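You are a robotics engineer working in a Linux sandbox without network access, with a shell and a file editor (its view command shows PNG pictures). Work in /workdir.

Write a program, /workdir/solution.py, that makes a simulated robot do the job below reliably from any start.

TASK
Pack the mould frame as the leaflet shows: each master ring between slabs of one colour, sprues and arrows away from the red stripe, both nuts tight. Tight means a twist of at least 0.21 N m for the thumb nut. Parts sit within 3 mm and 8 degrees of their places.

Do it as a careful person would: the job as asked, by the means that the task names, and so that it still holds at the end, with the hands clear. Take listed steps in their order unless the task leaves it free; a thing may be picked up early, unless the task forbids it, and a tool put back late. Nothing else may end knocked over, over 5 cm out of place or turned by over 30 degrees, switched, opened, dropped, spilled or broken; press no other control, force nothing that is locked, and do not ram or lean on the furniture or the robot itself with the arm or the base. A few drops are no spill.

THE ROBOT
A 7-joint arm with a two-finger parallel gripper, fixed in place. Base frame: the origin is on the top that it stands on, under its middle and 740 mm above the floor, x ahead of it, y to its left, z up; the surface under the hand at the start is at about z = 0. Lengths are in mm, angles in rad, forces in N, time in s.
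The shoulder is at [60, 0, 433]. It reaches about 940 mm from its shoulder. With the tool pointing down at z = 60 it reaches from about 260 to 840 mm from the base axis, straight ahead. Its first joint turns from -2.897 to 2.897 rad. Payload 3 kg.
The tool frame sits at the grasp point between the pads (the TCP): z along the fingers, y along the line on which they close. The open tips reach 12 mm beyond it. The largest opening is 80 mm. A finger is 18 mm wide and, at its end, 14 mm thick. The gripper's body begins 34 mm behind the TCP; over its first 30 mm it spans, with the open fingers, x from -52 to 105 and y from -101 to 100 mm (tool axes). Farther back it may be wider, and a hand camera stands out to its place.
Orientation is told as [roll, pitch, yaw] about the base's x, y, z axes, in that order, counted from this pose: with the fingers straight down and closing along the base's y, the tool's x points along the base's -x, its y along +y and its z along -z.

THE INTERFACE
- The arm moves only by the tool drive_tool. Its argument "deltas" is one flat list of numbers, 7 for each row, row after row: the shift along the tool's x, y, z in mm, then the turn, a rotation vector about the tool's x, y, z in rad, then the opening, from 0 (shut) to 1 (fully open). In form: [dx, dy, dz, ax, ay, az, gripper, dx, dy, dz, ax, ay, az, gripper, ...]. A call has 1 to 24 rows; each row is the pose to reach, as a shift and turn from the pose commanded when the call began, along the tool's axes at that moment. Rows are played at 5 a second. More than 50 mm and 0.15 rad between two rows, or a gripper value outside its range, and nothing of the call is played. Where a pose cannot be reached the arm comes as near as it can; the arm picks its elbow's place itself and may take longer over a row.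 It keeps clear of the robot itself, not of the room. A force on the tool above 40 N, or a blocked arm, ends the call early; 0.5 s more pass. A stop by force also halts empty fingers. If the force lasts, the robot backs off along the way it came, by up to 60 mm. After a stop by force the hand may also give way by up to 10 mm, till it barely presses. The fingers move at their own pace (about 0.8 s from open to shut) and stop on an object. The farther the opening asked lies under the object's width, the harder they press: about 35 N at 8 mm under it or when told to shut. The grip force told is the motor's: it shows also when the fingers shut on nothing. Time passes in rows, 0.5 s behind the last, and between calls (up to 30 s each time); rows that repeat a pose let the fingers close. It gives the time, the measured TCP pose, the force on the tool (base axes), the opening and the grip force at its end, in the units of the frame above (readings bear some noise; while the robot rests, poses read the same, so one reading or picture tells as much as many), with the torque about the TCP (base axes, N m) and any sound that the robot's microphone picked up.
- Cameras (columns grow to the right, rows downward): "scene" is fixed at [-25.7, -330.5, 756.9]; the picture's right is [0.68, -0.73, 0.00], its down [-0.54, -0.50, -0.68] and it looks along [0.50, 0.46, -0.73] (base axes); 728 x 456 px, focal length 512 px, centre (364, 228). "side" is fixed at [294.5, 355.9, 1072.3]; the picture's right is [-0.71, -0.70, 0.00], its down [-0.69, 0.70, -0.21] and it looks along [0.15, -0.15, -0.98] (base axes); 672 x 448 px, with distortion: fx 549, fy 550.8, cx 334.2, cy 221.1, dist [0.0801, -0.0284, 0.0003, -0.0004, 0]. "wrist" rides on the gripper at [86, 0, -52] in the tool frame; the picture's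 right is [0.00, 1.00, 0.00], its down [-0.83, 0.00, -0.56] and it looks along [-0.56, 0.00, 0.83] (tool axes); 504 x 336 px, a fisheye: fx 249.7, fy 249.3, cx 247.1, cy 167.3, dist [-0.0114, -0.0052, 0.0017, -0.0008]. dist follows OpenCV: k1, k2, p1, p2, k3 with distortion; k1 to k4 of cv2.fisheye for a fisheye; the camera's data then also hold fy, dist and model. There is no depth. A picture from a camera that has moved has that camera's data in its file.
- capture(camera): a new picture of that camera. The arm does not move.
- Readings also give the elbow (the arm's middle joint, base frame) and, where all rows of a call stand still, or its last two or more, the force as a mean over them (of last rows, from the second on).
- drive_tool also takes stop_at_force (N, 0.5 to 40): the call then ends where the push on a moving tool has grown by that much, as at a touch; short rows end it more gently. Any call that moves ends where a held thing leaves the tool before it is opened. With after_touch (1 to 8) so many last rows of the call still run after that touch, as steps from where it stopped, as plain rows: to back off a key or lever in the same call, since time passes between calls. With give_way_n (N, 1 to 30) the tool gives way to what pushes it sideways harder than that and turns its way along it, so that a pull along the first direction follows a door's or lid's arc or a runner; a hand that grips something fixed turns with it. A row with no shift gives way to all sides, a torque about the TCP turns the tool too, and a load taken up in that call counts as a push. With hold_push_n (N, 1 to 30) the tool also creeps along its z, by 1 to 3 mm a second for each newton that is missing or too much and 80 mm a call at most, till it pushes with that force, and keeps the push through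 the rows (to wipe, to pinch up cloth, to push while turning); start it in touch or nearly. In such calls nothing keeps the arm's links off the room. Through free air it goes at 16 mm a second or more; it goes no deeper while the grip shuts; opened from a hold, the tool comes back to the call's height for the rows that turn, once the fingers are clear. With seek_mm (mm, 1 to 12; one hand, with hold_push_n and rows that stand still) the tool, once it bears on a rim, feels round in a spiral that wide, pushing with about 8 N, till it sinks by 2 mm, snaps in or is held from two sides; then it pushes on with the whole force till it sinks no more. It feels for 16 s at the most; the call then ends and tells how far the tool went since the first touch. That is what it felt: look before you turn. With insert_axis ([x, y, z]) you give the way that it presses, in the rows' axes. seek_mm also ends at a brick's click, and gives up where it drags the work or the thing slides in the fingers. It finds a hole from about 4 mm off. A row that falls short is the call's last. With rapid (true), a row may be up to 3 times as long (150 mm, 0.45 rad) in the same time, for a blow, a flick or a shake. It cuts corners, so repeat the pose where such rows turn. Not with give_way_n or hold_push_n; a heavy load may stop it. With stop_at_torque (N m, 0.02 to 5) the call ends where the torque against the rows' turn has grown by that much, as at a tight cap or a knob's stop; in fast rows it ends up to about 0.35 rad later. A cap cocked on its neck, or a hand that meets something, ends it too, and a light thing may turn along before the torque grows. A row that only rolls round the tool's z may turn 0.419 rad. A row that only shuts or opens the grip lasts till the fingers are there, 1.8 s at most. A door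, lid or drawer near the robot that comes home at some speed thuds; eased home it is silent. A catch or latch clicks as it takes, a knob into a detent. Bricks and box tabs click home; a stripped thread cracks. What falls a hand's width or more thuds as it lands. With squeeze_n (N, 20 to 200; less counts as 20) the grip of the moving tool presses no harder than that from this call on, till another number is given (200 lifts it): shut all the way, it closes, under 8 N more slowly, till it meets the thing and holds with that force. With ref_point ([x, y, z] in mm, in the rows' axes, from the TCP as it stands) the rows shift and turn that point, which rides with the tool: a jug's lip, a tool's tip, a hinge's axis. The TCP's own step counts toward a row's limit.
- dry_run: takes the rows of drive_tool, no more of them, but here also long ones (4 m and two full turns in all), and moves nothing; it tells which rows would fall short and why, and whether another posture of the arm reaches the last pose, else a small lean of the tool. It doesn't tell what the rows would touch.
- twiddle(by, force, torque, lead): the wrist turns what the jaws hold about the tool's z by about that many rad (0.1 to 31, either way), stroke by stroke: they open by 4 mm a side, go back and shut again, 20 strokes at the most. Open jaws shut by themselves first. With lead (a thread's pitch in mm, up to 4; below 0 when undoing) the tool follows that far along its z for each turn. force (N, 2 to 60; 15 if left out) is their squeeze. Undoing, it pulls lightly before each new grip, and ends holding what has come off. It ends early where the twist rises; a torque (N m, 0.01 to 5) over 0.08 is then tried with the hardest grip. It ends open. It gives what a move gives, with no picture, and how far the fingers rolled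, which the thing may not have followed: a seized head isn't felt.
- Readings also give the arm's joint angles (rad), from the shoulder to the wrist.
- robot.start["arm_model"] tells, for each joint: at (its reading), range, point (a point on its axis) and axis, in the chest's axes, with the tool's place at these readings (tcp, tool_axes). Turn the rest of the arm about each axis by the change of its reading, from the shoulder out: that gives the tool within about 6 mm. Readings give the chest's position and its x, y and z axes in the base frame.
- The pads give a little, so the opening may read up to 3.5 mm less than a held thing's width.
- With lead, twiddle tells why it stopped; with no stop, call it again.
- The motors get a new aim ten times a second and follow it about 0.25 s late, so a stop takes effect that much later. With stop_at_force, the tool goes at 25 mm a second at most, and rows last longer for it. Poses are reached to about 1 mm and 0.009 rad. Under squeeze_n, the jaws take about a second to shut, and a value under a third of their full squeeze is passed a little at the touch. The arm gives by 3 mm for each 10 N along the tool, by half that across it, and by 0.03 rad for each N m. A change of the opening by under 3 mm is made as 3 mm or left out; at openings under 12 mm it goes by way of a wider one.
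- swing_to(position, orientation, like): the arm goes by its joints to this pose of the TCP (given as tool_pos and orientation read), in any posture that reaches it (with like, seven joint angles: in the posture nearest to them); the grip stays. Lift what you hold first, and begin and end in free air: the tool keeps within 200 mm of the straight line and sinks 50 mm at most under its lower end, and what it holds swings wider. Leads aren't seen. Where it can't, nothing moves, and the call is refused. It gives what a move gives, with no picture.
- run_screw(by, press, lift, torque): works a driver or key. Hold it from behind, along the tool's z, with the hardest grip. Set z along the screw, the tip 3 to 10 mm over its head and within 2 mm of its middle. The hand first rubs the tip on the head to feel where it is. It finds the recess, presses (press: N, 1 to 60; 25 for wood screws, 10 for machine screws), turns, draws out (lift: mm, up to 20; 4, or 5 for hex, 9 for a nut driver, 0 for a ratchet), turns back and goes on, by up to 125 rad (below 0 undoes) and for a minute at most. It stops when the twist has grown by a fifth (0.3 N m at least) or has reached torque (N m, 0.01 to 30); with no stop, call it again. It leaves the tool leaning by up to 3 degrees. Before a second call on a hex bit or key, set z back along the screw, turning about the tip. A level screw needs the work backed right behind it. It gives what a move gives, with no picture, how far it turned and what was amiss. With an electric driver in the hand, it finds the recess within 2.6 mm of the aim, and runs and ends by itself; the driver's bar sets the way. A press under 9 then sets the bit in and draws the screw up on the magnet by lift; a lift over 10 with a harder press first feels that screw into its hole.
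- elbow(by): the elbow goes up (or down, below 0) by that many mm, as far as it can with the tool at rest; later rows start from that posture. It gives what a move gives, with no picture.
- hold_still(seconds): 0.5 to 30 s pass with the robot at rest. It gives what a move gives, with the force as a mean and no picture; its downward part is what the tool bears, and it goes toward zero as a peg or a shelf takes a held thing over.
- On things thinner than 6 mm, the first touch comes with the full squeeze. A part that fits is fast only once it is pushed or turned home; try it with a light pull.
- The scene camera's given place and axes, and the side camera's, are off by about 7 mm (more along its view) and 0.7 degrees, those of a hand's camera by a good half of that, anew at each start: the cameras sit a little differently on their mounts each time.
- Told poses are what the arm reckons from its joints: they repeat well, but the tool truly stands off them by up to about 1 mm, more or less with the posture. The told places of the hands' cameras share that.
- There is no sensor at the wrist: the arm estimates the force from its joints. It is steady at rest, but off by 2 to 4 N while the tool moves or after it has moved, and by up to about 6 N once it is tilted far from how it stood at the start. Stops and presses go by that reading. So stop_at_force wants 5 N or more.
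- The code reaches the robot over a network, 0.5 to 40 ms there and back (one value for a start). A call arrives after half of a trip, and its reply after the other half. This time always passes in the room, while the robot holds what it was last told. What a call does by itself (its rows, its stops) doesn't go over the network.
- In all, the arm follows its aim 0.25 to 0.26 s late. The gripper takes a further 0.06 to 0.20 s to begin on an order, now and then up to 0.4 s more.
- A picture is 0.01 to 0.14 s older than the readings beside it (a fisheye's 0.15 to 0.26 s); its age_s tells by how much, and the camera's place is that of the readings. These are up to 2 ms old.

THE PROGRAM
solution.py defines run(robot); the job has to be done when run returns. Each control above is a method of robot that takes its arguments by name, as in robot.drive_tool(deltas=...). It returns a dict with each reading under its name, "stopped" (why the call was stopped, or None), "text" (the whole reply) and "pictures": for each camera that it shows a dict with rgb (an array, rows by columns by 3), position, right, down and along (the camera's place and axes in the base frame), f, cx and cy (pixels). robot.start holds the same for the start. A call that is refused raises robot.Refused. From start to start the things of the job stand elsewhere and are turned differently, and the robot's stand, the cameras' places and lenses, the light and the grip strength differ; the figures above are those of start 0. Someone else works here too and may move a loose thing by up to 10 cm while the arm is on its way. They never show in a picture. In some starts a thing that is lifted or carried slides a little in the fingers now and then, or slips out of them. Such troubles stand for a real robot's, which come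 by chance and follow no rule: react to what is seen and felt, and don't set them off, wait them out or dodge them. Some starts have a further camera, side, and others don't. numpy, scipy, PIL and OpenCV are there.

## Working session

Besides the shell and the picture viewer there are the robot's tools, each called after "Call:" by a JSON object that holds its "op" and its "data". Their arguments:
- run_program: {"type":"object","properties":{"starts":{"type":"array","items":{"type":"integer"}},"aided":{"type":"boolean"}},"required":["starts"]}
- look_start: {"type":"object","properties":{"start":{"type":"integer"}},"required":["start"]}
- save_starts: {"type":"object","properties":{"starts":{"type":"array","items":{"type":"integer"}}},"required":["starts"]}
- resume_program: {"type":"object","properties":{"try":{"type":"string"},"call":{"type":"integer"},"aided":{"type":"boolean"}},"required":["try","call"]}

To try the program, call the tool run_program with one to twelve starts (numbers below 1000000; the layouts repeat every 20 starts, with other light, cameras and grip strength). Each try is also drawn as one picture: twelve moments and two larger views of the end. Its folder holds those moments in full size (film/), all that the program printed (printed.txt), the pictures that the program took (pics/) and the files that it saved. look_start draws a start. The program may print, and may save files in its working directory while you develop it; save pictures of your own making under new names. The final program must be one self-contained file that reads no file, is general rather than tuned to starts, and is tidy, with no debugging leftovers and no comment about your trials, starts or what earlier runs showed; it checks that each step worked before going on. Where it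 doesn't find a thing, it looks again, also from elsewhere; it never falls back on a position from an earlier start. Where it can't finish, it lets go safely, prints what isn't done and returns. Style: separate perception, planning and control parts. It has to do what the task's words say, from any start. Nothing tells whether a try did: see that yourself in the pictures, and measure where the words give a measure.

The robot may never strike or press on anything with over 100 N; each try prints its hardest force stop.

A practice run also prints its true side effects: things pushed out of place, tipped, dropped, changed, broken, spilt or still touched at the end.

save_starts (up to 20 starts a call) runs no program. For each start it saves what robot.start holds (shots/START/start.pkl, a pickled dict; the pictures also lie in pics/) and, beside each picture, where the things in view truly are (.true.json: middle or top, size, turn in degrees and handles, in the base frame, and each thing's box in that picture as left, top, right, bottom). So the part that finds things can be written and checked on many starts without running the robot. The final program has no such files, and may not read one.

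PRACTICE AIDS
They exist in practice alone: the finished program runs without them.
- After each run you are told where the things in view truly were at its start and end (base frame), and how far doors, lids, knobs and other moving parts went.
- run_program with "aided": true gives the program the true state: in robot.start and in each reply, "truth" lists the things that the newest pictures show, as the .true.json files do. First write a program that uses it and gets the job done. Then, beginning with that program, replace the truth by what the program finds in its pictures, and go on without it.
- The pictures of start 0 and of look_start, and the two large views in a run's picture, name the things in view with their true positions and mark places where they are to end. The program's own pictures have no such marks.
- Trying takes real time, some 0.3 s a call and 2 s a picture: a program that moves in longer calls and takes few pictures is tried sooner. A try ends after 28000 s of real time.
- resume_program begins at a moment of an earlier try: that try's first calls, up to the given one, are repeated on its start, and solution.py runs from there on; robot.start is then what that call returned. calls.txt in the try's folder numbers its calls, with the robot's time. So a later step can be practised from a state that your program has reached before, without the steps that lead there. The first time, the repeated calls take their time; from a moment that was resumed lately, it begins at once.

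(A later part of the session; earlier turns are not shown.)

```bash
cd /workdir && wc -l src/* dev/* && cat src/00_head.py src/10_models.py
```

```text
   82 src/00_head.py
  246 src/10_models.py
  342 src/20_perception.py
  157 src/30_planning.py
   57 src/40_control.py
  200 src/50_job.py
   32 dev/base.py
   14 dev/build.py
   62 dev/debug.py
   13 dev/show.py
   41 dev/util.py
 1246 total
"""Packs the mould frame: pins, frame, beds, rings, frame, covers, press plate, nuts.

Lengths are in mm and angles in rad. A pose is a 4 x 4 matrix in the robot's base frame.
A part's own frame lies under its middle, z up; its y is the way of its sprue or arrow.
"""
import itertools

import cv2
import numpy as np
from scipy.spatial.transform import Rotation


# ======================================================================================
# Geometry
# ======================================================================================

def pose(x=0.0, y=0.0, z=0.0, yaw=0.0):
    c, s = np.cos(yaw), np.sin(yaw)
    return np.array([[c, -s, 0, x], [s, c, 0, y], [0, 0, 1, z], [0, 0, 0, 1]], float)


def rigid(axes, origin):
    frame = np.eye(4)
    frame[:3, :3], frame[:3, 3] = axes, origin
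    return frame


def motion(step):
    """The pose of six numbers: a shift and a rotation vector."""
    return rigid(Rotation.from_rotvec(step[3:]).as_matrix(), step[:3])


def step_of(frame):
    return np.r_[frame[:3, 3], Rotation.from_matrix(frame[:3, :3]).as_rotvec()]


def turn(x=0.0, y=0.0, z=0.0):
    return motion([0, 0, 0, x, y, z])


def inverse(frame):
    return rigid(frame[:3, :3].T, -frame[:3, :3].T @ frame[:3, 3])


def carry(frame, points):
    return np.asarray(points, float) @ frame[:3, :3].T + frame[:3, 3]


def raised(frame, by):
    return pose(z=by) @ frame


def at_height(frame, z):
    return raised(frame, z - frame[2, 3])


def yaw_of(frame):
    return np.arctan2(-frame[0, 1], frame[1, 1])


def tilt_of(frame):
    return np.arccos(np.clip(frame[2, 2], -1, 1))


def apart(a, b):
    return np.linalg.norm(a[:2, 3] - b[:2, 3])


def wrap(angle, period=2 * np.pi):
    return (angle + period / 2) % period - period / 2


def unit(vectors):
    return vectors / (np.linalg.norm(vectors, axis=-1, keepdims=True) + 1e-12)


def box_distance(points, low, high):
    """Signed distance of points from an axis-parallel box."""
    out = np.maximum(np.subtract(low, points), np.subtract(points, high))
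    return np.linalg.norm(np.maximum(out, 0), axis=-1) + np.minimum(out.max(axis=-1), 0)


# ======================================================================================
# Shapes of the parts and of the hand
# ======================================================================================
# An edge is a row of six numbers: a point on it and its direction.

def polyline(corners, z, pitch, closed=True):
    corners = [np.array([x, y, z], float) for x, y in corners]
    rows = []
    for a, b in zip(corners, corners[1:] + corners[:closed]):
        count = max(1, int((np.linalg.norm(b - a) - 2) / pitch))
        rows += [np.r_[a + (b - a) * (k + 1) / (count + 1), unit(b - a)] for k in range(count)]
    return np.array(rows)


class Rect:
    def __init__(self, width, depth, x=0.0, y=0.0):
        self.half, self.middle = np.array([width, depth]) / 2, np.array([x, y])

    def distance(self, points):
        return box_distance(points[..., :2], self.middle - self.half, self.middle + self.half)

    def rim(self, z, pitch):
        signs = np.array([[-1, -1], [1, -1], [1, 1], [-1, 1]])
        return polyline(self.middle + signs * self.half, z, pitch)


class Disc:
    def __init__(self, radius, x=0.0, y=0.0):
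        self.radius, self.middle = radius, np.array([x, y])

    def distance(self, points):
        return np.linalg.norm(points[..., :2] - self.middle, axis=-1) - self.radius

    def rim(self, z, pitch):
        count = int(2 * np.pi * self.radius / min(pitch, 2.0))
        a = np.arange(count) * 2 * np.pi / count
        out = np.c_[np.cos(a), np.sin(a)]
        return np.c_[self.middle + self.radius * out, 0 * a + z, -out[:, 1], out[:, 0], 0 * a]


class Prism:
    """An upright body with holes through it."""

    def __init__(self, outline, foot, top, colour, holes=()):
        self.outline, self.foot, self.top, self.colour, self.holes = outline, foot, top, colour, holes

    def plan_distance(self, points):
        distance = self.outline.distance(points)
        for hole in self.holes:
            distance = np.maximum(distance, -hole.distance(points))
        return distance

    def contains(self, points):
        inside = (points[..., 2] > self.foot) & (points[..., 2] < self.top)
        inside[inside] = self.plan_distance(points[inside]) < -0.02
        return inside

    def rims(self, pitch):
        tops = [shape.rim(self.top, pitch) for shape in (self.outline, *self.holes)]
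        return np.vstack(tops + [self.outline.rim(self.foot, pitch)[::2]])

    def contours(self, eye):
        if isinstance(self.outline, Rect):
            return np.zeros((0, 6))
        (x, y), radius = self.outline.middle, self.outline.radius
        return Rod((x, y, self.foot), (x, y, self.top), radius, radius, self.colour).contours(eye)


class Rod:
    """A cylinder or cone from point a to point b. `ends` says which end faces show a rim."""

    def __init__(self, a, b, radius_a, radius_b, colour, ends=()):
        self.a, self.b = np.array(a, float), np.array(b, float)
        self.radii, self.colour, self.ends = (radius_a, radius_b), colour, ends
        self.length, self.axis = np.linalg.norm(self.b - self.a), unit(self.b - self.a)

    def distance(self, points):
        along = (points - self.a) @ self.axis
        across = np.linalg.norm(points - self.a - along[..., None] * self.axis, axis=-1)
        across -= np.interp(along, (0, self.length), self.radii)
        return np.maximum(across, np.abs(along - self.length / 2) - self.length / 2)

    def plan_distance(self, points):
        return self.distance(points * [1, 1, 0] + [0, 0, (self.a[2] + self.b[2]) / 2])

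    def contains(self, points):
        return self.distance(points) < -0.1

    def rims(self, pitch):
        axes = Rotation.align_vectors([self.axis], [[0, 0, 1]])[0].as_matrix()
        rims = [Disc(self.radii[end]).rim(end * self.length, pitch) for end in self.ends]
        return np.vstack([np.c_[self.a + r[:, :3] @ axes.T, r[:, 3:] @ axes.T] for r in rims] + [np.zeros((0, 6))])

    def contours(self, eye):
        share = np.linspace(0, 1, max(3, int(self.length / 1.5) + 1))[1:-1, None]
        side = unit(np.cross(self.axis, eye - self.a))
        rows = []
        for sign in (-1, 1):
            a, b = self.a + sign * self.radii[0] * side, self.b + sign * self.radii[1] * side
            rows.append(np.c_[a + share * (b - a), np.tile(unit(b - a), (len(share), 1))])
        return np.vstack(rows)


class Board:
    """A card that stands on its foot edge, along x, and leans back toward y."""

    def __init__(self, width, length, slope, colour):
        self.width, self.length, self.colour, self.lean = width, length, colour, turn(x=slope)

    def plan_distance(self, points):
        return Rect(self.width, 30, 0, 15).distance(points)

    def contains(self, points):
        return np.zeros(points.shape[:-1], bool)

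    def rims(self, pitch):
        half = self.width / 2
        rim = polyline([(-half, 120), (-half, 0), (half, 0), (half, 120)], 0, pitch, closed=False)
        return np.c_[carry(self.lean, rim[:, :3]), carry(self.lean, rim[:, 3:])]

    def contours(self, eye):
        return np.zeros((0, 6))

    def face(self):
        across, up = np.linspace(-0.5, 0.5, 50) * self.width, np.linspace(0, self.length, 30)
        return carry(self.lean, [(x, y, 0) for x in across for y in up])


class Model:
    """The shape and colours of a kind of part.

    `level` is the height of its main top face, and `period` the turn after which it looks
    the same (0 for a round part). `marks` are further edges, `paint` coloured patches.
    """

    def __init__(self, name, bodies, level, period, pitch, marks=(), paint=()):
        self.name, self.bodies, self.level, self.period, self.paint = name, bodies, level, period, paint
        self.rims = np.vstack([body.rims(pitch) for body in bodies] + list(marks))
        self.points = self.edges(np.array([300.0, 0, 300]))[:, :3]
        self.low, self.high = self.points.min(axis=0), self.points.max(axis=0)
        self.radius = np.linalg.norm(self.points[:, :2], axis=1).max()

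    def edges(self, eye):
        return np.vstack([self.rims] + [body.contours(eye) for body in self.bodies])

    def plan_distance(self, points):
        return np.min([body.plan_distance(points) for body in self.bodies], axis=0)

    def hides(self, points, eye):
        """Which points (own frame) the part hides from the eye."""
        reach = np.r_[0.6, 1.2, 2:12:1.5, 12:100:3]
        rays = points[:, None] + reach[:, None] * unit(eye - points)[:, None]
        near = np.all((rays > self.low - 5) & (rays < self.high + 5), axis=-1)
        near[near] = np.any([body.contains(rays[near]) for body in self.bodies], axis=0)
        return near.any(axis=1)


class Stack:
    """The base plate with what is packed on it, as one model. Its things have poses on the plate."""

    def __init__(self, base):
        self.things, self.radius, self.period = [base], base.model.radius, base.model.period

    def of(self, model):
        return [thing for thing in self.things if thing.model is model]

    def edges(self, eye):
        own = [(thing.pose, thing.model.edges(carry(inverse(thing.pose), eye))) for thing in self.things]
        return np.vstack([np.c_[carry(place, rows[:, :3]), rows[:, 3:] @ place[:3, :3].T] for place, rows in own])

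    def hides(self, points, eye):
        hidden = np.zeros(len(points), bool)
        for thing in self.things[::-1]:
            back = inverse(thing.pose)
            hidden[~hidden] = thing.model.hides(carry(back, points[~hidden]), carry(back, eye))
        return hidden

    def plan_distance(self, points):
        return self.things[0].model.plan_distance(points)

    @property
    def points(self):
        return np.vstack([thing.points for thing in self.things])


COLOURS = ("pink", "orange", "blue")          # as the leaflet has them, along the base plate's x
WINDOWS = (-58.0, 0.0, 58.0)
STUDS = ((-96.0, 0.0), (96.0, 0.0))
BUSHES = ((-96.0, -29.0), (96.0, 29.0))
BASE_TOP, LAYER, PLATE_THICK, STUD_TOP = 14.0, 12.0, 6.0, 56.0
CAVITY_Y = -8.0


def slab_models(colour):
    body = [Prism(Rect(44.8, 60.9), 0, LAYER, colour)]
    groove = Disc(12.2, 0, CAVITY_Y).rim(LAYER, 2)
    cavity = [groove[(np.abs(groove[:, 0]) > 3) | (groove[:, 1] < CAVITY_Y)], Disc(7.25, 0, CAVITY_Y).rim(LAYER, 2)]
    cavity += [polyline([(2.4 * side, 4), (5.4 * side, 30)], LAYER, 2, closed=False) for side in (-1, 1)]
    half = [(2.85, -19.5), (2.85, 5.8), (11.1, 5.8)]
    arrow = polyline(half + [(0, 23.6)] + [(-x, y) for x, y in half[::-1]], LAYER, 1.5)
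    return (Model(f"{colour} bed", body, LAYER, 2 * np.pi, 3, cavity),
            Model(f"{colour} cover", body, LAYER, 2 * np.pi, 3, [arrow]))


HOLES = [Disc(4.3, x, y) for x, y in STUDS + BUSHES]
STRIPE = Rect(200, 9, 0, -49.5)
BASE = Model("base plate",
             [Prism(Rect(240, 108), 0, BASE_TOP, "grey")]
             + [Rod((x, y, 37), (x, y, STUD_TOP), 3.7, 3.7, "grey", ends=[1]) for x, y in STUDS],
             BASE_TOP, 2 * np.pi, 5,
             [polyline([(-100, -54), (-100, -45), (100, -45), (100, -54)], BASE_TOP, 3, closed=False)]
             + [Disc(radius, x, y).rim(BASE_TOP, 1.5) for x, y in BUSHES for radius in (3.55, 7.65)],
             paint=[(STRIPE, "red")])
HOLDER = Model("pin holder", [Prism(Rect(100, 40), 0, 12, "grey")], 12, np.pi, 3)
PIN = Model("guide pin", [Rod((0, 0, 3), (0, 0, 35), 3.8, 3.8, "brass"),
                          Rod((0, 0, 35), (0, 0, 38), 3.8, 2.8, "brass", ends=[1]),
                          Rod((0, 0, 0), (0, 0, 3), 2.8, 3.8, "brass", ends=[0])], 38, 0, 1.5)
FRAME = Model("window frame",
              [Prism(Rect(222, 86), 0, LAYER, "grey", HOLES + [Rect(46.2, 62.2, x) for x in WINDOWS])],
              LAYER, np.pi, 5)
PLATE = Model("press plate", [Prism(Rect(222, 86), 0, PLATE_THICK, "grey", HOLES),
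                              Prism(Rect(58.2, 12.3), PLATE_THICK, 28, "grey")], PLATE_THICK, np.pi, 4)
RING = Model("master ring", [Prism(Disc(11.1), 0, 9, "grey", [Disc(9.6)]),
                             Rod((0, 11, 4.5), (0, 27, 4.5), 1.8, 1.8, "brass"),
                             Rod((0, 27, 4.5), (0, 36.5, 4.5), 1.8, 4.4, "brass", ends=[1])], 9, 2 * np.pi, 2)
NUT = Model("thumb nut", [Prism(Disc(14.7), 6, 16, "brass", [Disc(4.6)]), Prism(Disc(8), 0, 6, "brass")], 16, 0, 2)
BEDS, COVERS = zip(*[slab_models(colour) for colour in COLOURS])
SLABS = BEDS + COVERS
LEAFLET = Model("leaflet", [Board(420, 297, np.radians(60), "grey")], 5, 2 * np.pi, 6)
LEAFLET.points = LEAFLET.bodies[0].face()

TIP = 9.5                                     # how far the pads reach beyond the TCP


def finger_boxes(opening):
    """The fingers as boxes (low corner, high corner) in the tool frame."""
    gap = opening / 2
    right = [((-9, gap, -10), (9, gap + 14, TIP)), ((-10, gap + 6, -18), (10, gap + 21, -7)),
             ((-11, gap + 9, -45), (11, gap + 27, -16))]
    return right + [((low[0], -high[1], low[2]), (high[0], -low[1], high[2])) for low, high in right]


HAND_BOXES = [((-52, -101, -200), (36, 101, -34)), ((36, -25, -200), (108, 25, -36))]
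STAND = np.vstack([Rect(356, 362, -21, 44).rim(z, 8)[:, :3] for z in (78, 100)])   # the plate under the arm
```

```bash
cd /workdir && cat src/20_perception.py
```

```text
# ======================================================================================
# Perception
# ======================================================================================

# Tints as (log R/G, log B/G) counted from the bench's wood.
TINTS = {"wood": (0, 0), "grey": (-0.16, 0.24), "pink": (0.32, 0.47), "orange": (0.2, -0.11),
         "blue": (-0.54, 0.51), "brass": (0.08, -0.4), "red": (0.65, 0.2)}


class Mount:
    """Where the hand camera sits on the tool, and how far off the told place it truly is."""

    def __init__(self):
        self.pairs = []
        self.correction = np.eye(4)
        self.on_tool, self.bias = np.eye(4), np.zeros(3)

    def note(self, tool, camera):
        """Takes a told tool pose and camera pose; they differ by the mount and a steady bias."""
        self.pairs.append((tool, camera))
        rows = [np.c_[t[:3, :3], np.eye(3)] for t, _ in self.pairs] + [np.c_[np.zeros((3, 3)), np.diag([0.1, 0.1, 9])]]
        gaps = [c[:3, 3] - t[:3, 3] for t, c in self.pairs] + [np.zeros(3)]
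        found = np.linalg.lstsq(np.vstack(rows), np.hstack(gaps), rcond=None)[0]
        axes = Rotation.from_matrix([t[:3, :3].T @ c[:3, :3] for t, c in self.pairs]).mean()
        self.on_tool, self.bias = rigid(axes.as_matrix(), found[:3]), found[3:]


class View:
    """One picture with its camera. A hand camera's view has a mount and the grip's opening."""

    def __init__(self, picture, mount=None, opening=80.0):
        self.lens, self.mount, self.opening = picture, mount, opening
        axes = Rotation.from_matrix(np.array([picture[k] for k in ("right", "down", "along")]).T)
        self.told = rigid(axes.as_matrix(), picture["position"])
        self.image = cv2.GaussianBlur(np.asarray(picture["rgb"], np.float32), (0, 0), 0.7)
        self._colours = self._slopes = None

    @property
    def tool(self):
        return pose(*-self.mount.bias) @ self.told @ inverse(self.mount.on_tool)

    @property
    def camera(self):
        return pose(*-self.mount.bias) @ self.told @ self.mount.correction if self.mount else self.told

    def pixels(self, local):
        """Pixels of points given in the camera's frame."""
        lens = self.lens
        x, y, z = local[..., 0], local[..., 1], np.maximum(local[..., 2], 1e-3)
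        k = lens.get("dist", np.zeros(5))
        if lens.get("model") == "fisheye":
            r = np.hypot(x, y) + 1e-9
            a = np.arctan2(r, z)
            scale = a * np.polyval([*k[3::-1], 1], a * a) / r
            x, y = x * scale, y * scale
        else:
            x, y = np.clip(x / z, -9, 9), np.clip(y / z, -9, 9)
            rr = np.minimum(x * x + y * y, 1.5)
            scale = np.polyval([k[4], k[1], k[0], 1], rr)
            x, y = (x * scale + 2 * k[2] * x * y + k[3] * (rr + 2 * x * x),
                    y * scale + 2 * k[3] * x * y + k[2] * (rr + 2 * y * y))
        return np.stack([lens["f"] * x + lens["cx"], lens.get("fy", lens["f"]) * y + lens["cy"]], axis=-1)

    def project(self, points):
        return self.pixels(carry(inverse(self.camera), points))

    def shows(self, points):
        """Which points lie in the picture and not behind the hand."""
        u, v = np.moveaxis(self.project(points), -1, 0)
        rows, columns = self.image.shape[:2]
        seen = (u > 3) & (u < columns - 4) & (v > 3) & (v < rows - 4)
        if self.mount:
            seen &= np.hypot(u - self.lens["cx"], v - self.lens["cy"]) < 1.07 * self.lens["f"]
            to_tool = inverse(self.tool)
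            eye = (to_tool @ self.camera)[:3, 3]
            rays = carry(to_tool, points) - eye + 1e-9
            for low, high in finger_boxes(self.opening - 1) + [((-30, -101, -90), (24, 101, -35))]:
                a, b = (low - eye) / rays, (high - eye) / rays
                enter, leave = np.minimum(a, b).max(axis=-1), np.maximum(a, b).min(axis=-1)
                seen &= ~((enter < leave) & (enter < 1) & (leave > 0))
        return seen

    @property
    def colours(self):
        """For each colour's name, how surely each pixel has it."""
        if self._colours is None:
            level = np.log(self.image + 4)
            tint = np.dstack([level[..., 0] - level[..., 1], level[..., 2] - level[..., 1]])
            wood, sample = np.array([0.18, -0.27]), tint[::4, ::4].reshape(-1, 2)
            for width in (0.16, 0.1, 0.07, 0.05):
                near = sample[np.linalg.norm(sample - wood, axis=1) < width]
                wood = np.median(near, axis=0) if len(near) > 200 else wood
            misfit = np.array([np.linalg.norm(tint - wood - t, axis=-1) for t in TINTS.values()], np.float32)
            weight = np.exp((misfit.min(axis=0) - misfit) / 0.04)
            self._colours = dict(zip(TINTS, weight / weight.sum(axis=0)))
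        return self._colours

    @property
    def slopes(self):
        """The colour gradient's products xx, xy and yy."""
        if self._slopes is None:
            gx, gy = (cv2.Sobel(self.image, cv2.CV_32F, *way, scale=1 / 8) for way in ((1, 0), (0, 1)))
            products = np.dstack([(gx * gx).sum(axis=2), (gx * gy).sum(axis=2), (gy * gy).sum(axis=2)])
            self._slopes = cv2.GaussianBlur(products, (0, 0), 0.8)
        return self._slopes


def sample(image, pixels, how=cv2.INTER_LINEAR):
    """The image at a two-dimensional array of pixels."""
    pixels = pixels.astype(np.float32)
    return cv2.remap(image, pixels[..., 0], pixels[..., 1], how)


class Thing:
    """A part at a pose. `support` is the share of its edges that the last picture confirmed."""

    def __init__(self, model, place, support=0.0):
        self.model, self.pose, self.support = model, place, support

    @property
    def points(self):
        return carry(self.pose, self.model.points)

    def plan_distance(self, points):
        return self.model.plan_distance(carry(inverse(self.pose), points))


def visible_edges(view, thing, others=()):
    """The thing's edges (own frame) that the view shows, with their pixels and normals there."""
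    eye = view.camera[:3, 3]
    edges = thing.model.edges(carry(inverse(thing.pose), eye))
    edges = edges[view.shows(carry(thing.pose, edges[:, :3]))]
    for other in (thing, *others):
        if apart(other.pose, thing.pose) < other.model.radius + thing.model.radius + 60:
            back = inverse(other.pose)
            edges = edges[~other.model.hides(carry(back @ thing.pose, edges[:, :3]), carry(back, eye))]
    pixels = view.project(carry(thing.pose, edges[:, :3]))
    along = unit(view.project(carry(thing.pose, edges[:, :3] + 0.2 * edges[:, 3:])) - pixels)
    return edges[:, :3], pixels, along[:, ::-1] * [1, -1]


class Matches:
    """The picture's edges, to a fraction of a pixel, that lie within `reach` of a thing's."""

    def __init__(self, view, thing, reach, others=()):
        points, pixels, normals = visible_edges(view, thing, others)
        self.view, self.expected = view, len(points)
        offsets, strength = self.search(view, pixels, normals, reach) if len(points) else np.zeros((2, 0))
        found = strength > 3.5
        self.points, self.normals = points[found], normals[found]
        self.pixels = (pixels + offsets[:, None] * normals)[found]
        self.weights = np.minimum(strength[found] / 14, 1)

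    @staticmethod
    def search(view, pixels, normals, reach):
        steps = np.arange(-reach - 1, reach + 1.01, 0.5)
        lines = pixels[:, None] + steps[:, None] * normals[:, None]
        along = (normals[:, ::-1] * [1, -1])[:, None]
        profile = np.mean([sample(view.image, lines + k * along, cv2.INTER_CUBIC) for k in (-1.2, 0, 1.2)], axis=0)
        slope = np.linalg.norm(profile[:, 2:] - profile[:, :-2], axis=2)
        peaks = (slope[:, 1:-1] > slope[:, :-2]) & (slope[:, 1:-1] >= slope[:, 2:])
        merit = slope[:, 1:-1] * peaks * np.exp(-(steps[2:-2] / reach) ** 2)
        row, best = np.arange(len(pixels)), merit.argmax(axis=1) + 1
        a, b, c = (slope[row, best + k] for k in (-1, 0, 1))
        offsets = steps[best + 1] + np.clip(0.25 * (a - c) / np.minimum(a - 2 * b + c, -1e-6), -0.5, 0.5)
        return offsets, b * peaks.any(axis=1)

    def errors(self, in_camera):
        """Pixel errors if the thing has this pose in the camera's frame."""
        return ((self.view.pixels(carry(in_camera, self.points)) - self.pixels) * self.normals).sum(axis=1)

    def support(self, place):
        close = np.abs(self.errors(inverse(self.view.camera) @ place)) < 0.8
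        return np.sqrt(self.weights[close]).sum() / max(self.expected, 20)


def solve(errors, weights, start, spread, scale):
    """Robust least squares. `spread` is each unknown's likely size; 0 holds it fixed."""
    x, free = start.copy(), np.flatnonzero(spread)
    spread = np.asarray(spread, float)[free]
    for _ in range(3):
        now = errors(x)
        slopes = np.array([(errors(x + 1e-4 * np.eye(len(x))[k]) - now) * 1e4 for k in free]).T
        change = np.zeros(len(free))
        for _ in range(4):
            trust = weights / (1 + ((now + slopes @ change) / scale) ** 2) / 0.6 ** 2
            change = -np.linalg.solve(slopes.T @ (trust[:, None] * slopes) + np.diag(spread ** -2),
                                      slopes.T @ (trust * now) + x[free] / spread ** 2)
        x[free] += change
    return x


LYING = (20, 20, 0, 0, 0, 0.5)


def refine(view, thing, spread=LYING, others=(), reaches=(3, 2, 1.5), pivot=None):
    """Fits a thing to the picture's edges. `spread` is told along the axes of the pose `pivot`."""
    pivot = thing.pose if pivot is None else pivot
    before, after = inverse(view.camera) @ pivot, inverse(pivot) @ thing.pose
    step, place = np.zeros(6), thing.pose
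    spread = np.multiply(spread, [1, 1, 1, 1, 1, thing.model.period > 0])
    for reach in reaches:
        matches = Matches(view, Thing(thing.model, place), reach, others)
        if len(matches.points) < 8:
            return Thing(thing.model, thing.pose)
        step = solve(lambda s: matches.errors(before @ motion(s) @ after), matches.weights, step, spread, reach / 4)
        place = pivot @ motion(step) @ after
    return Thing(thing.model, place, matches.support(place))


def best_of(view, thing, places, others=()):
    """Of poses near the thing's, the one whose edges lie best on the picture's."""
    points, _, normals = visible_edges(view, thing, others)
    if len(points) < 8:
        return thing
    every = len(points) // 130 + 1
    points, (nx, ny) = points[::every], normals[::every].T
    frames = inverse(view.camera) @ np.array(places)
    local = np.einsum("kij,nj->kni", frames[:, :3, :3], points) + frames[:, None, :3, 3]
    xx, xy, yy = np.moveaxis(sample(view.slopes, view.pixels(local)), -1, 0)
    across = np.maximum(nx * nx * xx + 2 * nx * ny * xy + ny * ny * yy, 0)
    slope = np.maximum(np.sqrt(across) - np.sqrt(np.maximum(xx + yy - across, 0)), 0)
    return Thing(thing.model, places[int((slope / (slope + 8)).sum(axis=1).argmax())])


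def locate(view, thing, within=4.0, turned=0.06, others=(), spread=LYING):
    """Finds a thing that lies near a guessed pose."""
    grain = max(1.6 * np.linalg.norm(view.camera[:3, 3] - thing.pose[:3, 3]) / view.lens["f"], within / 8)
    shifts = np.linspace(-within, within, 2 * int(np.ceil(within / grain)) + 1)
    count = int(np.ceil(turned * thing.model.radius / grain / 1.5)) if thing.model.period else 0
    yaws = np.linspace(-turned, turned, 2 * count + 1) if count else [0]
    places = [thing.pose @ pose(x, y, 0, yaw) for x, y, yaw in itertools.product(shifts, shifts, yaws)]
    return refine(view, best_of(view, thing, places, others), spread, others)


def grid(radius, cell, z=0.0):
    steps = np.arange(-int(radius / cell), int(radius / cell) + 1) * cell
    x, y = np.meshgrid(steps, steps)
    return np.dstack([x, y, np.full(x.shape, z)])


def colour_plan(model, points):
    """For each colour, which points (own frame) have it when the part is seen from above."""
    plan = {}
    for body in model.bodies:
        plan[body.colour] = plan.get(body.colour, False) | (body.plan_distance(points) < 0)
    for shape, colour in model.paint:
        plan[colour] = shape.distance(points) < 0
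    return plan


def guesses(view, model, middle, radius, count, foot=0.0):
    """Poses round `middle` at which the picture has the part's colours, the best first."""
    cell = float(np.clip(model.radius / 30, 1.2, 3))
    ground = grid(radius + model.radius, cell, foot + model.level) + [*middle[:2], 0]
    pixels, seen = view.project(ground), view.shows(ground)
    patch = grid(model.radius + 10, cell)
    maps = {colour: sample(view.colours[colour], pixels) * seen for colour in colour_plan(model, patch)}
    period = np.pi if model in (*SLABS, LEAFLET) else model.period
    yaws = np.arange(0, period, 4 * cell / model.radius) if period else [0.0]
    merit, turns = np.full(seen.shape, -1, np.float32), np.zeros(seen.shape)
    for yaw in yaws:
        points = carry(pose(yaw=-yaw), patch)
        gap = model.plan_distance(points)
        around = (gap > 3) & (gap < 10)
        scores = [cv2.filter2D(maps[colour], -1, (area / area.sum() - around / around.sum()).astype(np.float32),
                               borderType=cv2.BORDER_CONSTANT) for colour, area in colour_plan(model, points).items()]
        score = (np.mean(scores, axis=0) + np.min(scores, axis=0)) / 2
        turns[score > merit] = yaw
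        merit = np.maximum(merit, score)
    found = []
    while len(found) < count and merit.max() > 0.2:
        best = np.unravel_index(merit.argmax(), merit.shape)
        found.append(pose(*ground[best][:2], foot, turns[best]))
        merit[np.linalg.norm(ground - ground[best], axis=-1) < 1.7 * model.high[:2].min()] = -1
    return found


def colour_match(view, thing):
    """How well the thing's top has its colours and differs from what is round it (0 to 1)."""
    model = thing.model
    points = grid(model.radius + 10, max(0.7, model.radius / 40), model.level)
    world = carry(thing.pose, points)
    pixels, seen, gap = view.project(world), view.shows(world), model.plan_distance(points)
    around = seen & (gap > 4) & (gap < 10)
    shares = []
    for colour, area in colour_plan(model, points).items():
        if (area & seen).sum() < 0.4 * area.sum() or not around.any():
            return 0.0
        sure = sample(view.colours[colour], pixels)
        shares.append(sure[area & seen].mean() - sure[around].mean())
    return float(np.mean(shares))


def is_there(view, thing):
    colour = colour_match(view, thing)
    return colour > 0.25 and thing.support > 0.45 and thing.support + colour / 2 > 0.92


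def detect(view, model, middle, radius, count=1, foot=0.0):
    """The parts of one kind that a view shows round `middle`, the surest first."""
    rivals = [model]
    if model in SLABS:
        rivals = [m for m in SLABS if m.bodies is model.bodies]
    found = []
    for guess in guesses(view, model, middle, radius, count * len(rivals) + 2, foot):
        flips = (0, np.pi) if model in (*SLABS, LEAFLET) else (0,)
        fits = [locate(view, Thing(m, guess @ pose(yaw=flip)), 6, 5 / m.radius) for m in rivals for flip in flips]
        best = max(fits, key=lambda thing: thing.support)
        if best.model is model and is_there(view, best) and all(apart(best.pose, t.pose) > 10 for t in found):
            found.append(best)
    return sorted(found, key=lambda thing: -thing.support)


def calibrate(mount, views, things):
    """Corrects the hand camera's mount and the things' poses so that all views agree."""
    spread = [4, 4, 4, 0.01, 0.01, 0.01] + [20, 20, 0.3, 0, 0, 0.3] * len(things)
    spread += [0.2, 0.2, 0.2, 0, 0, 0] * len(views)
    start, steps = [thing.pose for thing in things], np.zeros(len(spread))
    told = [view.camera @ inverse(mount.correction) for view in views]
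    for within in (6, 2):
        sights = []
        for (v, view), (t, thing) in itertools.product(enumerate(views), enumerate(things)):
            seen = locate(view, thing, within, 0.015, spread=(5, 5, 3, 0.01, 0.01, 0.02))
            if seen.support > 0.4:
                sights.append((v, t, Matches(view, seen, 1.5)))
        if not sights:
            return np.inf

        def errors(x):
            frames = [motion(step) for step in x.reshape(-1, 6)]
            eyes = [inverse(jitter @ camera @ frames[0]) for jitter, camera in zip(frames[1 + len(things):], told)]
            return np.hstack([matches.errors(eyes[v] @ start[t] @ frames[1 + t]) for v, t, matches in sights])

        for scale in (3, 0.4):
            steps = solve(errors, np.hstack([matches.weights for _, _, matches in sights]), steps, spread, scale)
        mount.correction = motion(steps[:6])
        for t, thing in enumerate(things):
            thing.pose = start[t] @ motion(steps[6 + 6 * t:12 + 6 * t])
    return float(np.median(np.abs(errors(steps))))
```

```bash
cd /workdir && cat src/30_planning.py src/40_control.py
```

```text
# ======================================================================================
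# Planning
# ======================================================================================

DOWN = turn(y=np.pi)                          # the tool's axes with the fingers straight down
TRAVEL = 75.0                                 # the lowest point of hand and load clears everything here


class Reach:
    """Which tool poses the arm can take."""

    def __init__(self, start):
        model = start["arm_model"]
        joints = np.array(model["point"])
        self.shoulder = joints[1] + start["chest position"]
        self.stretch = np.linalg.norm(joints[3] - joints[1]) + np.linalg.norm(joints[5] - joints[3])
        self.crank, self.hand = np.linalg.norm(joints[6] - joints[5]), np.linalg.norm(model["tcp"] - joints[6])
        self.roll_middle, self.roll_half = -np.mean(model["range"][6]), np.ptp(model["range"][6]) / 2

    def radius(self, point):
        return np.linalg.norm(point[:2] - self.shoulder[:2])

    def bearing(self, point):
        return np.arctan2(point[1] - self.shoulder[1], point[0] - self.shoulder[0])

    def roll(self, tool):
        """How far the last joint is from the middle of its range."""
        return wrap(yaw_of(tool) - self.bearing(carry(tool, (0, 0, -self.hand))) - self.roll_middle)

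    def slack(self, tool):
        """The room that is left to the nearest limit; below 0 the pose is out of reach."""
        top = carry(tool, (0, 0, -self.hand))
        x, y, z = carry(inverse(tool), self.shoulder) + [0, 0, self.hand]
        stretch = self.stretch - np.hypot(np.hypot(x, y) - self.crank, z)
        return min(stretch - 2, self.radius(top) - 225, 100 * (self.roll_half - 0.12 - abs(self.roll(tool))))


def clearance(tool, opening, obstacles):
    """The least distance of the hand from the obstacles' points."""
    points = carry(inverse(tool), obstacles)
    points = points[np.abs(points[:, :2]).max(axis=1) < 140]
    return min(box_distance(points, *box).min(initial=30) for box in finger_boxes(opening) + HAND_BOXES)


def lowest(tool, boxes):
    corners = [corner for low, high in boxes for corner in itertools.product(*zip(low, high))]
    return carry(tool, corners)[:, 2].min()


class Grasp:
    """The tool's pose in a part's frame, with the width between the pads."""

    def __init__(self, x, y, tips, yaw, lean, width, cost=0.0):
        height = tips + TIP * np.cos(lean) + 9 * abs(np.sin(lean))
        self.tool = pose(x, y, height, yaw) @ DOWN @ turn(y=lean)
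        self.width, self.cost = width, cost + 12 * abs(lean)
        self.opening = min(80.0, width + 12)


def fitting_grasps(model):
    """The grasps with which a part can be put in its place."""
    across, along = (np.pi / 2, -np.pi / 2), (0, np.pi)
    all_round = np.radians(np.arange(0, 360, 15))
    if model is PIN:
        return [Grasp(0, 0, 23, yaw, lean, 8) for yaw in all_round for lean in np.radians(np.arange(-24, 25, 6))]
    if model is NUT:
        return [Grasp(0, 0, 4, yaw, 0, 30) for yaw in all_round]
    if model is FRAME:
        return [Grasp(0, 0, 5.5, yaw, 0, 69.8) for yaw in across]
    if model is PLATE:
        return [Grasp(0, 0, 11, yaw, 0, 58.2) for yaw in across]
    if model is RING:
        return [Grasp(0, 0, 3.5, yaw + skew, 0, 22.2, 4 * abs(skew)) for yaw in across for skew in (-0.6, -0.3, 0, 0.3, 0.6)]
    return ([Grasp(0, 0, 5.5, yaw, 0, 44.8) for yaw in across] + [Grasp(0, 0, 5.5, yaw, 0, 60.9, 2) for yaw in along])


def fetching_grasps(model):
    """The grasps with which a part can be shifted to where it is easier to take."""
    across, along = (np.pi / 2, -np.pi / 2), (0, np.pi)
    leans = np.radians(np.arange(-12, 37, 4))
    if model is FRAME:
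        return ([Grasp(0, y, 2.5, yaw, lean, 69.8, abs(y) / 3) for y in (-18, -9, 0, 9, 18) for yaw in across for lean in leans]
                + [Grasp(x, 0, 2.5, yaw, lean, width, cost) for x, width, cost in ((-29, 11.8, 2), (29, 11.8, 2), (-96, 30, 6), (96, 30, 6))
                   for yaw in across for lean in leans])
    if model in SLABS:
        return ([Grasp(0, y, 2, yaw, lean, 44.8, abs(y) / 6) for y in (-24, -12, 0, 12, 24) for yaw in across for lean in leans]
                + [Grasp(x, 0, 2, yaw, lean, 60.9, abs(x) / 6) for x in (-17, -9, 0, 9, 17) for yaw in along for lean in leans])
    return fitting_grasps(model)


def equal_poses(model, place):
    """The poses in which the part looks as it does in this one."""
    return [place @ pose(yaw=yaw) for yaw in np.arange(0, 2 * np.pi - 0.01, model.period or np.pi / 12)]


class Planner:
    def __init__(self, reach):
        self.reach = reach

    def cost(self, tool, opening, obstacles):
        """How awkward a tool pose is; infinite where it is out of reach or would collide."""
        slack = min(self.reach.slack(tool), self.reach.slack(raised(tool, 40)))
        if slack < 0 or lowest(tool, HAND_BOXES) < 6:
            return np.inf
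        room = clearance(tool, opening, obstacles)
        return np.inf if room < 0.2 else 30 / (slack + 5) + 12 / (room + 1)

    def grasp_to_fit(self, part, obstacles, seat, obstacles_there):
        """The best grasp to bring a part to its seat, and the pose that the part then has there."""
        options = [(g.cost + self.cost(part.pose @ g.tool, g.opening, obstacles), g) for g in fitting_grasps(part.model)]
        best = (np.inf, None, None)
        for taking, grasp in sorted(options, key=lambda option: option[0])[:10]:
            for place in equal_poses(part.model, seat) if taking < np.inf else ():
                tool = place @ grasp.tool
                off_front = abs(wrap(yaw_of(tool) - yaw_of(seat) - np.pi / 2))
                cost = taking + off_front + self.cost(raised(tool, 7), grasp.width + 6, obstacles_there) / 2
                if cost < best[0]:
                    best = (cost, grasp, place)
        return best

    def viewpoint(self, target, height, obstacles, yaw, avoid=()):
        """A tool pose, near this yaw, from which the hand camera sees a point well."""
        options = []
        for turned, slant, lift in itertools.product(np.radians(np.arange(-180, 180, 15)), (0.45, 0.3, 0.6, 0.75), (0, 50)):
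            ahead = (height + lift + 52 - target[2]) * np.tan(slant) - 86
            tool = pose(target[0], target[1], height + lift, yaw + turned) @ pose(-ahead) @ DOWN
            repeated = sum(abs(wrap(yaw_of(tool) - yaw_of(other))) < 0.9 for other in avoid)
            if self.reach.slack(tool) > 15:
                options.append((abs(turned) + 3 * abs(slant - 0.45) + lift / 40 + 5 * repeated, tool))
        for _, tool in sorted(options, key=lambda option: option[0]):
            if clearance(tool, 80, obstacles) > 12:
                return tool
        return None

    def between(self, a, b, share):
        """A pose on the way from a to b that keeps the last joint within its range."""
        spin = wrap(yaw_of(b) - yaw_of(a))
        wanted = self.reach.roll(b) - self.reach.roll(a) + self.reach.bearing(b[:, 3]) - self.reach.bearing(a[:, 3])
        spin += 2 * np.pi * np.round((wanted - spin) / (2 * np.pi))
        lean = step_of(inverse(pose(yaw=spin) @ a) @ b)[3:]
        axes = (pose(yaw=share * spin) @ a @ turn(*share * lean))[:3, :3]
        return rigid(axes, a[:3, 3] + share * (b[:3, 3] - a[:3, 3]))

    def route(self, a, b, height, obstacles):
        """Waypoints from a to b that cross at this height or more and keep off the arm's column."""
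        count = int(max(apart(a, b) / 45, abs(self.reach.roll(b) - self.reach.roll(a)) / 0.3)) + 1
        for extra in range(0, 200, 20):
            ends = [at_height(end, max(end[2, 3], height + extra)) for end in (a, b)]
            way = [self.between(*ends, k / count) for k in range(count + 1)]
            least = min(260.0, *[self.reach.radius(end[:, 3]) for end in ends])
            for tool in way:
                tool[:2, 3] += unit(tool[:2, 3] - self.reach.shoulder[:2]) * max(0, least - self.reach.radius(tool[:, 3]))
            if all(clearance(tool, 80, obstacles) > 8 for tool in way[1:-1]):
                break
        return way + [b]


# ======================================================================================
# Control
# ======================================================================================

class Failure(Exception):
    """A step did not work."""


class Arm:
    """Moves the tool by absolute poses, and keeps track of the pose that is commanded."""

    def __init__(self, robot, planner):
        self.robot, self.planner, self.mount = robot, planner, Mount()
        self.read(robot.start)
        self.aim, self.opening = self.pose, self.width

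    def read(self, reply):
        axes = Rotation.from_euler("xyz", reply["orientation"]).as_matrix() @ DOWN[:3, :3]
        self.pose, self.width = rigid(axes, reply["tool_pos"]), reply["grip_width"]
        self.force, self.torque = np.array(reply["wrist_force"]), np.array(reply["ft_torque"])
        self.stopped, self.text = reply["stopped"], reply["text"]

    def view_of(self, picture):
        view = View(picture, self.mount, self.width)
        self.mount.note(self.pose, view.told)
        return view

    def look(self):
        return self.view_of(self.robot.capture(camera="wrist")["pictures"]["wrist"])

    def play(self, poses, **options):
        """Drives through the poses, one for each row. Tells whether nothing stopped it."""
        for first in range(0, len(poses), 24):
            batch = poses[first:first + 24]
            rows = [np.r_[step_of(inverse(self.aim) @ p), np.clip(self.opening / 80, 0, 1)] for p in batch]
            self.read(self.robot.drive_tool(deltas=np.ravel(rows).tolist(), **options))
            strayed = np.linalg.norm(self.pose[:3, 3] - batch[-1][:3, 3])
            self.aim = self.pose if self.stopped or strayed > 15 else batch[-1]
            if self.stopped or strayed > 15:
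                return False
        return True

    def move(self, *waypoints, stride=40.0, settle=0, **options):
        """Goes through the waypoints by at most `stride` a row, then rests for `settle` rows."""
        poses, at = [], self.aim
        for goal in waypoints:
            swing = 8 * np.linalg.norm(step_of(inverse(at) @ self.planner.between(at, goal, 1 / 8))[3:])
            count = int(np.ceil(max(np.linalg.norm(goal[:3, 3] - at[:3, 3]) / stride, swing / 0.135) - 1e-6))
            poses += [self.planner.between(at, goal, (k + 1) / count) for k in range(count)]
            at = goal
        return self.play(poses + [at] * max(settle, not poses), **options)

    def grip(self, opening):
        self.opening = opening
        self.play([self.aim] * 3)
```

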